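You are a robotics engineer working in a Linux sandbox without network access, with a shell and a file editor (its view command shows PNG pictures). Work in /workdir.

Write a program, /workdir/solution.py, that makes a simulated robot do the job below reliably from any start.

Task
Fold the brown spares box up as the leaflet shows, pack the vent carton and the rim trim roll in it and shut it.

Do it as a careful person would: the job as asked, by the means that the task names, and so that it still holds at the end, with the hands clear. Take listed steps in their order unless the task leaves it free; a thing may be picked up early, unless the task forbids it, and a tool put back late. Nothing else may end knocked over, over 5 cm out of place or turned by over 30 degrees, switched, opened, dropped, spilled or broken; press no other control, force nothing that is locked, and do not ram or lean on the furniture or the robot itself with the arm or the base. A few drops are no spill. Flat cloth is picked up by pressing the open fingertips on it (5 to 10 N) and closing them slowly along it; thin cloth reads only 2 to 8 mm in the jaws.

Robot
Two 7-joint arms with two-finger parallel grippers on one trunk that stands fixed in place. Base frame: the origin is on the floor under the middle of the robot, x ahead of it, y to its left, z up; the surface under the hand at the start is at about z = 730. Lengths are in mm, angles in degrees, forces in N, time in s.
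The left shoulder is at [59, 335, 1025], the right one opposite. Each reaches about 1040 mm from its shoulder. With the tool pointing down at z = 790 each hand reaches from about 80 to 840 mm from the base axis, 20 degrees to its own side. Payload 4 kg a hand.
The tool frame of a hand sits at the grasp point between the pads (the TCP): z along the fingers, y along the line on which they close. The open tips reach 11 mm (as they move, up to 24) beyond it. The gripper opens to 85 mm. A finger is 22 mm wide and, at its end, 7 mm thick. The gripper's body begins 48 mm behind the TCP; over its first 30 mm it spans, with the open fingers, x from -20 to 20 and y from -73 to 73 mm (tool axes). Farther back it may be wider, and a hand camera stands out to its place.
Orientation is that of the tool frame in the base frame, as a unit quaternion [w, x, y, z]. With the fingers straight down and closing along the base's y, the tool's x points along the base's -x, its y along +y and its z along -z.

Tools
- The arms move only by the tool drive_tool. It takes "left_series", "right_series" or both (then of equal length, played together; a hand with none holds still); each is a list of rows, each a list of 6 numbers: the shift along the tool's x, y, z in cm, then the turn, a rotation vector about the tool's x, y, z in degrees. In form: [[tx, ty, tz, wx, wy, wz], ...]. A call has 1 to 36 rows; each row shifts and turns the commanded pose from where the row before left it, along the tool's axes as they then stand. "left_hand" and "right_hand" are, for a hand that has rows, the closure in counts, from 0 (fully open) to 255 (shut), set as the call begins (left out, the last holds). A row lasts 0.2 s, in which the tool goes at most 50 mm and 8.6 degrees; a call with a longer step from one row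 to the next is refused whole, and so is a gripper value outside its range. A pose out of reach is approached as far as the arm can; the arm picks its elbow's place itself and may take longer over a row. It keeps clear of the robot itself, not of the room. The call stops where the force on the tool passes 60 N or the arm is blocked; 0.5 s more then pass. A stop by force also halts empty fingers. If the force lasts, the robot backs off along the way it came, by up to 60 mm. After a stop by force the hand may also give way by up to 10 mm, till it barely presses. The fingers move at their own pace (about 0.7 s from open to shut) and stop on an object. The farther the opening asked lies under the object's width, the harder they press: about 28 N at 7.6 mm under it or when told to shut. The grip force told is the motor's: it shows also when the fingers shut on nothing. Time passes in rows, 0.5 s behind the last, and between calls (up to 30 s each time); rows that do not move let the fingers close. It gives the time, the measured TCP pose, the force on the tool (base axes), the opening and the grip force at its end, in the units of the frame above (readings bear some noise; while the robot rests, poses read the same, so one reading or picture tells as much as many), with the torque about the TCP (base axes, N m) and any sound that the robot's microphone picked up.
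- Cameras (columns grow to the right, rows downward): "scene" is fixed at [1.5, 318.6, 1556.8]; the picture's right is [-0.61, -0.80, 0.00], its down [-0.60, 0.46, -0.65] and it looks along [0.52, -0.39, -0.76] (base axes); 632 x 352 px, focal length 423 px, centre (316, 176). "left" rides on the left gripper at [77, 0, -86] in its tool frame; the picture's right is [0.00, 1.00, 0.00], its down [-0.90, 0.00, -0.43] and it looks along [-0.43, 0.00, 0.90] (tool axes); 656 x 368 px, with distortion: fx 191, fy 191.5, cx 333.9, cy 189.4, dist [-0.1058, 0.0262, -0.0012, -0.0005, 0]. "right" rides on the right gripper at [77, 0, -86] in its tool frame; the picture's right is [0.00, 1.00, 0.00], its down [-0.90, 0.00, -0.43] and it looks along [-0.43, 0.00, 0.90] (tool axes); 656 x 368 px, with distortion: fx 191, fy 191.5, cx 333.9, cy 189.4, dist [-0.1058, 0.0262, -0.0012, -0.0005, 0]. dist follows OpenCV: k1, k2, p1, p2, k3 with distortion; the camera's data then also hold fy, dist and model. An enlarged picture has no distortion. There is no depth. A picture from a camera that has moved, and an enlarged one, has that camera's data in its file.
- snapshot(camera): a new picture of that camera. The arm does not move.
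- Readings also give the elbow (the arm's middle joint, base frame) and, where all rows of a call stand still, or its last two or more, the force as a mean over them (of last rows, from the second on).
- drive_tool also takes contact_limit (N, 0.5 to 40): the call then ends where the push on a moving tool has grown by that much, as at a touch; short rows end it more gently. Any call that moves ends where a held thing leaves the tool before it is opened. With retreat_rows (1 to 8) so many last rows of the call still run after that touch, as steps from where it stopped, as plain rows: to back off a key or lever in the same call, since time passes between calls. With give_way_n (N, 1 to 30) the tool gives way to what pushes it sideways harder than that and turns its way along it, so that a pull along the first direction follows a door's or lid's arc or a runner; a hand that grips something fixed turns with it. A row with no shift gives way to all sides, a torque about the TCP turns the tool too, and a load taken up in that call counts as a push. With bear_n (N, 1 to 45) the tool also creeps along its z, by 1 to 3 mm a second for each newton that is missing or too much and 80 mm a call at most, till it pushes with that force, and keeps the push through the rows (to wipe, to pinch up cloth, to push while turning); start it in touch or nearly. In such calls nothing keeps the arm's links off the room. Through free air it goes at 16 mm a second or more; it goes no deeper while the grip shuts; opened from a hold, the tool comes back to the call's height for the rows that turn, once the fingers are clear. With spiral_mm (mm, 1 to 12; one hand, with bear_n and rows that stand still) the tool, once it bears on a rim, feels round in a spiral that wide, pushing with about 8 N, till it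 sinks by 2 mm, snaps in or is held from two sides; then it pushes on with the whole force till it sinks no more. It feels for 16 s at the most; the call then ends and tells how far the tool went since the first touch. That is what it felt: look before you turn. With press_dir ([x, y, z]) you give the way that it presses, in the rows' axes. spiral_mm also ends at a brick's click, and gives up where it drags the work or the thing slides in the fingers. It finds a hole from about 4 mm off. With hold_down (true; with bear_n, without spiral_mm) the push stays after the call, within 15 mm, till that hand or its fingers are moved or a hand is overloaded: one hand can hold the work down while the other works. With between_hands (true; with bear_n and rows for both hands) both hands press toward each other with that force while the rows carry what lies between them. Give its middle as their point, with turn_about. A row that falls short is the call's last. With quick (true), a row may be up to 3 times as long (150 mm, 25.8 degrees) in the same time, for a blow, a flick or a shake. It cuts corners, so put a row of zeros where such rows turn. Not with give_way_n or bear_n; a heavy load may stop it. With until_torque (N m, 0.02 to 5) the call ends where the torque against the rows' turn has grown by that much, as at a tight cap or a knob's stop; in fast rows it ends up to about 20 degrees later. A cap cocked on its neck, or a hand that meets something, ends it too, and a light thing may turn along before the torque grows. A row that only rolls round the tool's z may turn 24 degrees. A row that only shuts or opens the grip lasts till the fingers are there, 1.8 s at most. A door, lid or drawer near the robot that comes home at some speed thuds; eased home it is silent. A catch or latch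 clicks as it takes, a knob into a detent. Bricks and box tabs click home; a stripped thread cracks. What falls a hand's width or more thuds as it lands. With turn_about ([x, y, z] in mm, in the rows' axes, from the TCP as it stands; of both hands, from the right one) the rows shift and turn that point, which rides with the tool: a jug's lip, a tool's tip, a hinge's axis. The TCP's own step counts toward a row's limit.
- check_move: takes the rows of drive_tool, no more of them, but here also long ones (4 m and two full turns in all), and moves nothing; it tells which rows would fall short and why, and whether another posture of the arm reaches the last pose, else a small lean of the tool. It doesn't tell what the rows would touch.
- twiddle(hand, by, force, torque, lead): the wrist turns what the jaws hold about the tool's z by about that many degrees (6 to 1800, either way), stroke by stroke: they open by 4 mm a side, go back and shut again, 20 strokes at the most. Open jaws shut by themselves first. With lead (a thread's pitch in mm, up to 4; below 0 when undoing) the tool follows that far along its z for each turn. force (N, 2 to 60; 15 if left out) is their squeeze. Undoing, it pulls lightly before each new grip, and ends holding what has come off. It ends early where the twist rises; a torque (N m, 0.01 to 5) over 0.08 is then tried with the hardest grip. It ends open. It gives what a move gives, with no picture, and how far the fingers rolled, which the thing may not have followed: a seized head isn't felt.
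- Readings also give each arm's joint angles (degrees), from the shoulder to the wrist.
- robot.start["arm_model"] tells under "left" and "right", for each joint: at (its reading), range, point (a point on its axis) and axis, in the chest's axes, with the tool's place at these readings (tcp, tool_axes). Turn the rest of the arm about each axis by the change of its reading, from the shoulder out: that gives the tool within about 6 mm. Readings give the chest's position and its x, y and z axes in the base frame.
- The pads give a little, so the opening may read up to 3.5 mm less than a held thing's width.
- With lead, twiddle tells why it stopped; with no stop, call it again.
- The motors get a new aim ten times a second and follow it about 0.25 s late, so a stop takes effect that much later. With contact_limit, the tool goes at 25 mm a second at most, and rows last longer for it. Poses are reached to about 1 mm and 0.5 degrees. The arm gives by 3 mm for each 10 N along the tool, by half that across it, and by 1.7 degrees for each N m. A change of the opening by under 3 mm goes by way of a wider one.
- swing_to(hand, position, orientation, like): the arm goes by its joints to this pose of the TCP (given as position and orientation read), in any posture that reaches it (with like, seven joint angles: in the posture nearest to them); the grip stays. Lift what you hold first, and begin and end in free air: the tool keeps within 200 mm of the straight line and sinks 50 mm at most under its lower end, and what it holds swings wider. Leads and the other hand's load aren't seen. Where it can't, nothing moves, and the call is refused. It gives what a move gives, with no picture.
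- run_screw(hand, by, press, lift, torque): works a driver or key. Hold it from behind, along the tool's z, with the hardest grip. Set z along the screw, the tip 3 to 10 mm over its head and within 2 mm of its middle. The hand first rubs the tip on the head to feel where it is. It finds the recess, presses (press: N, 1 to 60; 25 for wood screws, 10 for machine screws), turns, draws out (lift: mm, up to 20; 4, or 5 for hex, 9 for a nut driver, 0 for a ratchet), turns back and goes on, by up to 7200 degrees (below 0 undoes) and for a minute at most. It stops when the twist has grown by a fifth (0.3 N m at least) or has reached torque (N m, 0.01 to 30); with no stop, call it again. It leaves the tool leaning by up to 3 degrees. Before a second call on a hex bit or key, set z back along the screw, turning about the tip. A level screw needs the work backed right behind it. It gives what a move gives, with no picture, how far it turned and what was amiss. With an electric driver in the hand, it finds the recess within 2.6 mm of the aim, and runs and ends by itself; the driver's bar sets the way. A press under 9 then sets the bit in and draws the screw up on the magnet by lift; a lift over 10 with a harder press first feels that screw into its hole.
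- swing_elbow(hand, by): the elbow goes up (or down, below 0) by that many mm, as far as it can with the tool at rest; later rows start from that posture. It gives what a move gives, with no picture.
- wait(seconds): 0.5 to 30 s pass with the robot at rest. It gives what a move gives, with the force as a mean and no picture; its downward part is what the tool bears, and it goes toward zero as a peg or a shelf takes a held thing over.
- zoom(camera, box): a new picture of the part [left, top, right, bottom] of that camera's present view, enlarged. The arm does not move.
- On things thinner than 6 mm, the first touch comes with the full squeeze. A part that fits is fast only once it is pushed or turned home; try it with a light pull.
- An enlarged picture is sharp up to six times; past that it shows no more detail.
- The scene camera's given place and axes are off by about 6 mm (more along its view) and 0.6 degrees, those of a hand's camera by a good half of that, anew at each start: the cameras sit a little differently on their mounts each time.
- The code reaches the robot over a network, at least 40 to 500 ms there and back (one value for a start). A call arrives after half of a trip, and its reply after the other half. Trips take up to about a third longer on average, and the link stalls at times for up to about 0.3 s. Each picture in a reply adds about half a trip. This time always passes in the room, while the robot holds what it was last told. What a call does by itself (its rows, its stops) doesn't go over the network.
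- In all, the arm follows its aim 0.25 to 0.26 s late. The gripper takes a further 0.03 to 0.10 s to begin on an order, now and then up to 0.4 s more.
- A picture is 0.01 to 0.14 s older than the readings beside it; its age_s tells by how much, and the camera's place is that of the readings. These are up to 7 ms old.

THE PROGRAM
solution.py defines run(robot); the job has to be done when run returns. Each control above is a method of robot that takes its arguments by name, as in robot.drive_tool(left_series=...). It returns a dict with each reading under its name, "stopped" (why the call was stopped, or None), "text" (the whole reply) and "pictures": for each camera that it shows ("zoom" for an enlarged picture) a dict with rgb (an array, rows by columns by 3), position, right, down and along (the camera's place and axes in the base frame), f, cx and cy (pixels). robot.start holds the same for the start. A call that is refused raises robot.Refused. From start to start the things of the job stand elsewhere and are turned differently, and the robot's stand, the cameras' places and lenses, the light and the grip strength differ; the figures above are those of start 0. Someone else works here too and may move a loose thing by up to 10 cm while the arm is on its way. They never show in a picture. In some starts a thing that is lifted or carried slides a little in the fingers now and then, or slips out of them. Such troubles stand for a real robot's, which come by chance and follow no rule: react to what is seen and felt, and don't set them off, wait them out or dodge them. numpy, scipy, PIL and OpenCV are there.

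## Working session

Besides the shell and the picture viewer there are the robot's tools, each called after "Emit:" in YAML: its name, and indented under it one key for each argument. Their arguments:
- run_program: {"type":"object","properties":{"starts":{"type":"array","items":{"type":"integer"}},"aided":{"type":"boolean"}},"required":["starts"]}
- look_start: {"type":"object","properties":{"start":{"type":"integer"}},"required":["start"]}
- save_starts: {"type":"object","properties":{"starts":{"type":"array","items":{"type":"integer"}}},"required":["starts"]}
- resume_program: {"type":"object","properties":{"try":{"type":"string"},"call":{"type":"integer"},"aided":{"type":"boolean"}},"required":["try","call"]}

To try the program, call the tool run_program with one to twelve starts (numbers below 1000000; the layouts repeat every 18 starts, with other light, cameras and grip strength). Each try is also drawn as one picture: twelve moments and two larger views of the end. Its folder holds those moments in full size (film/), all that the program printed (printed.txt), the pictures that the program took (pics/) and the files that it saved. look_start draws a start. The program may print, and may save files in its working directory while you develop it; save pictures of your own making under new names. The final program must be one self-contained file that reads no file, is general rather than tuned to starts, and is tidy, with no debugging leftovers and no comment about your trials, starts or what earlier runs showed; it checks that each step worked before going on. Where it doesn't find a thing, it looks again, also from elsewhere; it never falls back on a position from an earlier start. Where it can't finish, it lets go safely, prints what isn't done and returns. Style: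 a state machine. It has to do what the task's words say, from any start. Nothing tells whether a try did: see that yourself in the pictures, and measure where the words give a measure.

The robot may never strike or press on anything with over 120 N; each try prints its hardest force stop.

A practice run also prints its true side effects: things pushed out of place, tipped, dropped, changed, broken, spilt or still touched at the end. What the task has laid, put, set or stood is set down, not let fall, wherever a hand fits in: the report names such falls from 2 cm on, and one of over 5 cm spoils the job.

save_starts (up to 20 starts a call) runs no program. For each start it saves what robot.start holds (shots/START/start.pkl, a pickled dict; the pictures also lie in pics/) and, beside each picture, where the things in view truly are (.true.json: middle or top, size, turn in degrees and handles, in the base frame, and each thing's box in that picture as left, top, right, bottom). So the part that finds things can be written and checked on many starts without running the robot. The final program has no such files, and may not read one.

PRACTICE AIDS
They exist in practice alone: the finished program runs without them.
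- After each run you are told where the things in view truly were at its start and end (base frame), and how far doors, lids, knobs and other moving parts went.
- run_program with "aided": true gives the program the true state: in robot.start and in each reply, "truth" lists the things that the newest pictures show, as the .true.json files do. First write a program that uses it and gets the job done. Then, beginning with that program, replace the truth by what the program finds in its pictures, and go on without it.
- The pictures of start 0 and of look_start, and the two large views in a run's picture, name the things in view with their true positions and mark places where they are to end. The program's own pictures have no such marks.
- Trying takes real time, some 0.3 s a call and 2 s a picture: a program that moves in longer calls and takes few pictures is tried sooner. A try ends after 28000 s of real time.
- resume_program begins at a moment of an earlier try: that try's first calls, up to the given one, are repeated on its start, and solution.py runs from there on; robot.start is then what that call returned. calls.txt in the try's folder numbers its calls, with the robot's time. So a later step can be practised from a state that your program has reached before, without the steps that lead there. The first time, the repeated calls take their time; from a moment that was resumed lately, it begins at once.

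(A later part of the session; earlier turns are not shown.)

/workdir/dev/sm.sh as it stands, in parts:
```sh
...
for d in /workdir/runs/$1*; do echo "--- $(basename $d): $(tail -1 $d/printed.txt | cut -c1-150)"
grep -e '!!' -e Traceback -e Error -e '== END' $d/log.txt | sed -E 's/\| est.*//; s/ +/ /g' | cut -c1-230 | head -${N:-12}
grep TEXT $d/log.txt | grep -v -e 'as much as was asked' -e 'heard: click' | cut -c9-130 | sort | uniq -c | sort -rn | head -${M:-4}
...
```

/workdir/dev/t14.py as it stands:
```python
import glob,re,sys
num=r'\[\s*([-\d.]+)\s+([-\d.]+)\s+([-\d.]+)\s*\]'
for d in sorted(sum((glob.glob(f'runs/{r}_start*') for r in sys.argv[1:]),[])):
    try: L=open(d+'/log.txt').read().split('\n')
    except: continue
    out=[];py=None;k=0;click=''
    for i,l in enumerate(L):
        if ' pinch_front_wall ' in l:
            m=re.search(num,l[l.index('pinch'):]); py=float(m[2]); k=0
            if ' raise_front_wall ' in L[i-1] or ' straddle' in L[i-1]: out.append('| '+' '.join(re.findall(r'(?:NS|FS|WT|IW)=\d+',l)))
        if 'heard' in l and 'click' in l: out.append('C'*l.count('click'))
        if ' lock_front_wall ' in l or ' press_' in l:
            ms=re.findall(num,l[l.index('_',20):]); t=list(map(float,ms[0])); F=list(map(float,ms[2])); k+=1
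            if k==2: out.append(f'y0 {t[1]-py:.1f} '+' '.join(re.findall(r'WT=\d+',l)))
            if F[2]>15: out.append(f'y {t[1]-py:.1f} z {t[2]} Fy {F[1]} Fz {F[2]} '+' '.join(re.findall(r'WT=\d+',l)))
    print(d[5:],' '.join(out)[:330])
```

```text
start 78: the program ran to its end; ended at 775 s after 421 calls; force stops 0; side effects: none; picture: runs/062_start78/film.png
truly, at the start (base frame, mm): brown spares box middle [477.0, -307.0, 731.0], turned 35.0 degrees; vent carton middle [401.0, 122.0, 744.0], turned 129.0 degrees; brown spares box inside top [476.0, -306.0, 733.0], turned 35.0 degrees; rim trim roll middle [531.0, 2.0, 740.0], turned 153.0 degrees; brown spares box inner wall middle [566.0, -435.0, 731.0], turned to 0.0 degrees (shut 90.0, open 0.0); brown spares box wall top middle [551.0, -414.0, 731.0], turned to -0.0 degrees (shut 90.0, open 0.0); brown spares box front wall middle [536.0, -393.0, 731.0], turned to -0.0 degrees (shut 90.0, open 0.0); brown spares box left front ear middle [440.0, -463.0, 731.0], turned to -0.0 degrees (shut 90.0, open 0.0); brown spares box right front ear middle [636.0, -327.0, 731.0], turned to -0.0 degrees (shut 90.0, open 0.0); brown spares box left side middle [379.0, -375.0, 731.0], turned to 0.0 degrees (shut 90.0, open 0.0); brown spares box right side middle [575.0, -239.0, 731.0], turned to 0.0 degrees (shut 90.0, open 0.0); brown spares box back wall middle [417.0, -221.0, 731.0], turned to -0.0 degrees (shut 90.0, open 0.0); brown spares box left back ear middle [320.0, -290.0, 731.0], turned to 0.0 degrees (shut 90.0, open 0.0); spares box leaflet middle [771.0, -170.0, 863.0], turned -82.0 degrees; brown spares box right back ear middle [515.0, -154.0, 731.0], turned to 0.0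 degrees (shut 90.0, open 0.0)
truly, at the end (base frame, mm): brown spares box inside top [430.0, -109.0, 733.0], turned 0.0 degrees; brown spares box wall top middle [431.0, -189.0, 776.0], turned to 91.8 degrees (shut 90.0, open 0.0); brown spares box front wall middle [431.0, -192.0, 754.0], turned to 89.4 degrees (shut 90.0, open 0.0); brown spares box inner wall middle [431.0, -185.0, 754.0], turned to 87.3 degrees (shut 90.0, open 0.0); brown spares box lid flap middle [431.0, -181.0, 755.0], turned to 85.6 degrees (shut 90.0, open 0.0); brown spares box back wall middle [430.0, -28.0, 754.0], turned to 87.3 degrees (shut 90.0, open 0.0); brown spares box lid middle [430.0, -103.0, 775.0], turned to 93.9 degrees (shut 90.0, open 0.0); brown spares box right side middle [527.0, -110.0, 754.0], turned to 89.6 degrees (shut 90.0, open 0.0); brown spares box left lid wing middle [340.0, -106.0, 758.0], turned to 95.3 degrees (shut 90.0, open 0.0); brown spares box left side middle [334.0, -111.0, 754.0], turned to 89.6 degrees (shut 90.0, open 0.0); spares box leaflet middle [771.0, -170.0, 863.0], turned -82.0 degrees
truly, parts that move: brown spares box inner wall turns from 90 (shut) to 0 (open) degrees: 0 at the start, 0 to 109 on the way, 87.3 at the end; brown spares box wall top turns from 90 (shut) to 0 (open) degrees: -0 at the start, -0 to 97.6 on the way, 91.8 at the end; brown spares box front wall turns from 90 (shut) to 0 (open) degrees: -0 at the start, -0.1 to 91.4 on the way, 89.4 at the end; brown spares box left front ear turns from 90 (shut) to 0 (open) degrees: -0 at the start, -26.9 to 166.6 on the way, 89.6 at the end; brown spares box right front ear turns from 90 (shut) to 0 (open) degrees: -0 at the start, -27.9 to 167.5 on the way, 89.6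 at the end; brown spares box left side turns from 90 (shut) to 0 (open) degrees: 0 at the start, 0 to 145.6 on the way, 89.6 at the end; brown spares box right side turns from 90 (shut) to 0 (open) degrees: 0 at the start, 0 to 146.5 on the way, 89.6 at the end; brown spares box back wall turns from 90 (shut) to 0 (open) degrees: -0 at the start, -2.1 to 90.6 on the way, 87.3 at the end
fold the far side: the things are not where the work needs them
shut the lid: the box is hard to reach
The box is packed and shut.

start 81: the program ran to its end; ended at 695 s after 376 calls; force stops 0; side effects: none; picture: runs/062_start81/film.png
truly, at the start (base frame, mm): brown spares box middle [417.0, -218.0, 731.0], turned 0.0 degrees; vent carton middle [295.0, 208.0, 744.0], turned -58.0 degrees; brown spares box inside top [417.0, -216.0, 733.0], turned 0.0 degrees; rim trim roll middle [468.0, 262.0, 740.0], turned 7.0 degrees; brown spares box right front ear middle [536.0, -324.0, 731.0], turned to -0.0 degrees (shut 90.0, open 0.0); brown spares box right side middle [536.0, -217.0, 731.0], turned to 0.0 degrees (shut 90.0, open 0.0); brown spares box front wall middle [417.0, -322.0, 731.0], turned to -0.0 degrees (shut 90.0, open 0.0); brown spares box wall top middle [418.0, -348.0, 731.0], turned to -0.0 degrees (shut 90.0, open 0.0); brown spares box inner wall middle [418.0, -374.0, 731.0], turned to 0.0 degrees (shut 90.0, open 0.0); brown spares box right back ear middle [535.0, -114.0, 731.0], turned to 0.0 degrees (shut 90.0, open 0.0); brown spares box back wall middle [416.0, -114.0, 731.0], turned to -0.0 degrees (shut 90.0, open 0.0); brown spares box left front ear middle [298.0, -325.0, 731.0], turned to -0.0 degrees (shut 90.0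, open 0.0); brown spares box lid flap middle [415.0, 80.0, 731.0], turned to 0.0 degrees (shut 90.0, open 0.0); brown spares box left side middle [298.0, -219.0, 731.0], turned to 0.0 degrees (shut 90.0, open 0.0); spares box leaflet middle [750.0, -55.0, 863.0], turned -96.0 degrees; brown spares box right lid wing middle [525.0, -11.0, 731.0], turned to 0.0 degrees (shut 90.0, open 0.0)
truly, at the end (base frame, mm): brown spares box inside top [411.0, -118.0, 733.0], turned 0.0 degrees; brown spares box wall top middle [411.0, -198.0, 776.0], turned to 91.8 degrees (shut 90.0, open 0.0); brown spares box front wall middle [411.0, -202.0, 754.0], turned to 89.4 degrees (shut 90.0, open 0.0); brown spares box lid flap middle [411.0, -190.0, 756.0], turned to 85.9 degrees (shut 90.0, open 0.0); brown spares box inner wall middle [411.0, -195.0, 754.0], turned to 87.3 degrees (shut 90.0, open 0.0); brown spares box back wall middle [411.0, -37.0, 754.0], turned to 87.3 degrees (shut 90.0, open 0.0); brown spares box lid middle [411.0, -113.0, 775.0], turned to 93.7 degrees (shut 90.0, open 0.0); brown spares box right side middle [508.0, -120.0, 754.0], turned to 89.7 degrees (shut 90.0, open 0.0); brown spares box left lid wing middle [320.0, -115.0, 758.0], turned to 94.8 degrees (shut 90.0, open 0.0); brown spares box left side middle [314.0, -120.0, 754.0], turned to 89.6 degrees (shut 90.0, open 0.0); spares box leaflet middle [750.0, -55.0, 863.0], turned -96.0 degrees
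truly, parts that move: brown spares box right front ear turns from 90 (shut) to 0 (open) degrees: -0 at the start, -31.7 to 166.4 on the way, 89.6 at the end; brown spares box right side turns from 90 (shut) to 0 (open) degrees: 0 at the start, 0 to 147.4 on the way, 89.7 at the end; brown spares box front wall turns from 90 (shut) to 0 (open) degrees: -0 at the start, -0.1 to 91.3 on the way, 89.4 at the end; brown spares box wall top turns from 90 (shut) to 0 (open) degrees: -0 at the start, -0 to 97.6 on the way, 91.8 at the end; brown spares box inner wall turns from 90 (shut) to 0 (open) degrees: 0 at the start, 0 to 109.5 on the way, 87.3 at the end; brown spares box right back ear turns from 90 (shut) to 0 (open) degrees: 0 at the start, -31.6 to 165 on the way, 89.4 at the end; brown spares box back wall turns from 90 (shut) to 0 (open) degrees: -0 at the start, -2 to 90.6 on the way, 87.3 at the end; brown spares box left front ear turns from 90 (shut) to 0 (open) degrees: -0 at the start, -25.5 to 168.4 on the way, 89.6 at the end
fold the far side: the things are not where the work needs them
shut the lid: the box is hard to reach
The box is packed and shut.

start 73: the program ran to its end; ended at 757 s after 354 calls; force stops 0; side effects: none; picture: runs/062_start73/film.png
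truly, at the start (base frame, mm): brown spares box middle [492.0, -99.0, 731.0], turned -168.0 degrees; vent carton middle [487.0, 254.0, 744.0], turned -104.0 degrees; brown spares box inside top [492.0, -100.0, 733.0], turned -168.0 degrees; rim trim roll middle [557.0, 155.0, 740.0], turned 30.0 degrees; brown spares box back wall middle [514.0, -201.0, 731.0], turned to -0.0 degrees (shut 90.0, open 0.0); brown spares box lid middle [534.0, -298.0, 731.0], turned to 0.0 degrees (shut 90.0, open 0.0); brown spares box right back ear middle [397.0, -225.0, 731.0], turned to 0.0 degrees (shut 90.0, open 0.0); brown spares box left back ear middle [630.0, -175.0, 731.0], turned to 0.0 degrees (shut 90.0, open 0.0); brown spares box right lid wing middle [428.0, -323.0, 731.0], turned to 0.0 degrees (shut 90.0, open 0.0); brown spares box right side middle [376.0, -124.0, 731.0], turned to 0.0 degrees (shut 90.0, open 0.0); brown spares box left lid wing middle [642.0, -278.0, 731.0], turned to 0.0 degrees (shut 90.0, open 0.0); brown spares box left side middle [609.0, -74.0, 731.0], turned to 0.0 degrees (shut 90.0, open 0.0); brown spares box lid flap middle [554.0, -390.0, 731.0], turned to 0.0 degrees (shut 90.0, open 0.0); brown spares box front wall middle [470.0, 3.0, 731.0], turned to -0.0 degrees (shut 90.0, open 0.0); brown spares box wall top middle [465.0, 29.0, 731.0], turned to -0.0 degrees (shut 90.0, open 0.0); brown spares box right front ear middle [354.0, -19.0, 731.0], turned to -0.0 degrees (shut 90.0, open 0.0)
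truly, at the end (base frame, mm): brown spares box inside top [485.0, -104.0, 733.0], turned -179.0 degrees; brown spares box wall top middle [484.0, -24.0, 776.0], turned to 94.6 degrees (shut 90.0, open 0.0); brown spares box front wall middle [484.0, -21.0, 754.0], turned to 89.4 degrees (shut 90.0, open 0.0); brown spares box inner wall middle [484.0, -28.0, 754.0], turned to 84.5 degrees (shut 90.0, open 0.0); brown spares box lid flap middle [484.0, -32.0, 755.0], turned to 85.7 degrees (shut 90.0, open 0.0); brown spares box back wall middle [486.0, -185.0, 754.0], turned to 87.3 degrees (shut 90.0, open 0.0); brown spares box lid middle [485.0, -109.0, 775.0], turned to 93.9 degrees (shut 90.0, open 0.0); brown spares box left side middle [581.0, -101.0, 754.0], turned to 89.8 degrees (shut 90.0, open 0.0); brown spares box right lid wing middle [395.0, -108.0, 758.0], turned to 98.1 degrees (shut 90.0, open 0.0); brown spares box right side middle [388.0, -104.0, 754.0], turned to 89.8 degrees (shut 90.0, open 0.0); spares box leaflet middle [849.0, -109.0, 863.0], turned -96.0 degrees
truly, parts that move: brown spares box back wall turns from 90 (shut) to 0 (open) degrees: -0 at the start, -1.9 to 90.6 on the way, 87.3 at the end; brown spares box lid turns from 90 (shut) to 0 (open) degrees: 0 at the start, -0.7 to 93.9 on the way, 93.9 at the end; brown spares box right back ear turns from 90 (shut) to 0 (open) degrees: 0 at the start, -27.5 to 166 on the way, 89.4 at the end; brown spares box left back ear turns from 90 (shut) to 0 (open) degrees: 0 at the start, -27.9 to 166.7 on the way, 89.4 at the end; brown spares box right lid wing turns from 90 (shut) to 0 (open) degrees: 0 at the start, 0 to 172 on the way, 98.1 at the end; brown spares box right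 side turns from 90 (shut) to 0 (open) degrees: 0 at the start, 0 to 145.9 on the way, 89.8 at the end; brown spares box left lid wing turns from 90 (shut) to 0 (open) degrees: 0 at the start, 0 to 172 on the way, 98.2 at the end; brown spares box left side turns from 90 (shut) to 0 (open) degrees: 0 at the start, 0 to 146.5 on the way, 89.8 at the end
fold the far side: the things are not where the work needs them
The box is packed and shut.
```

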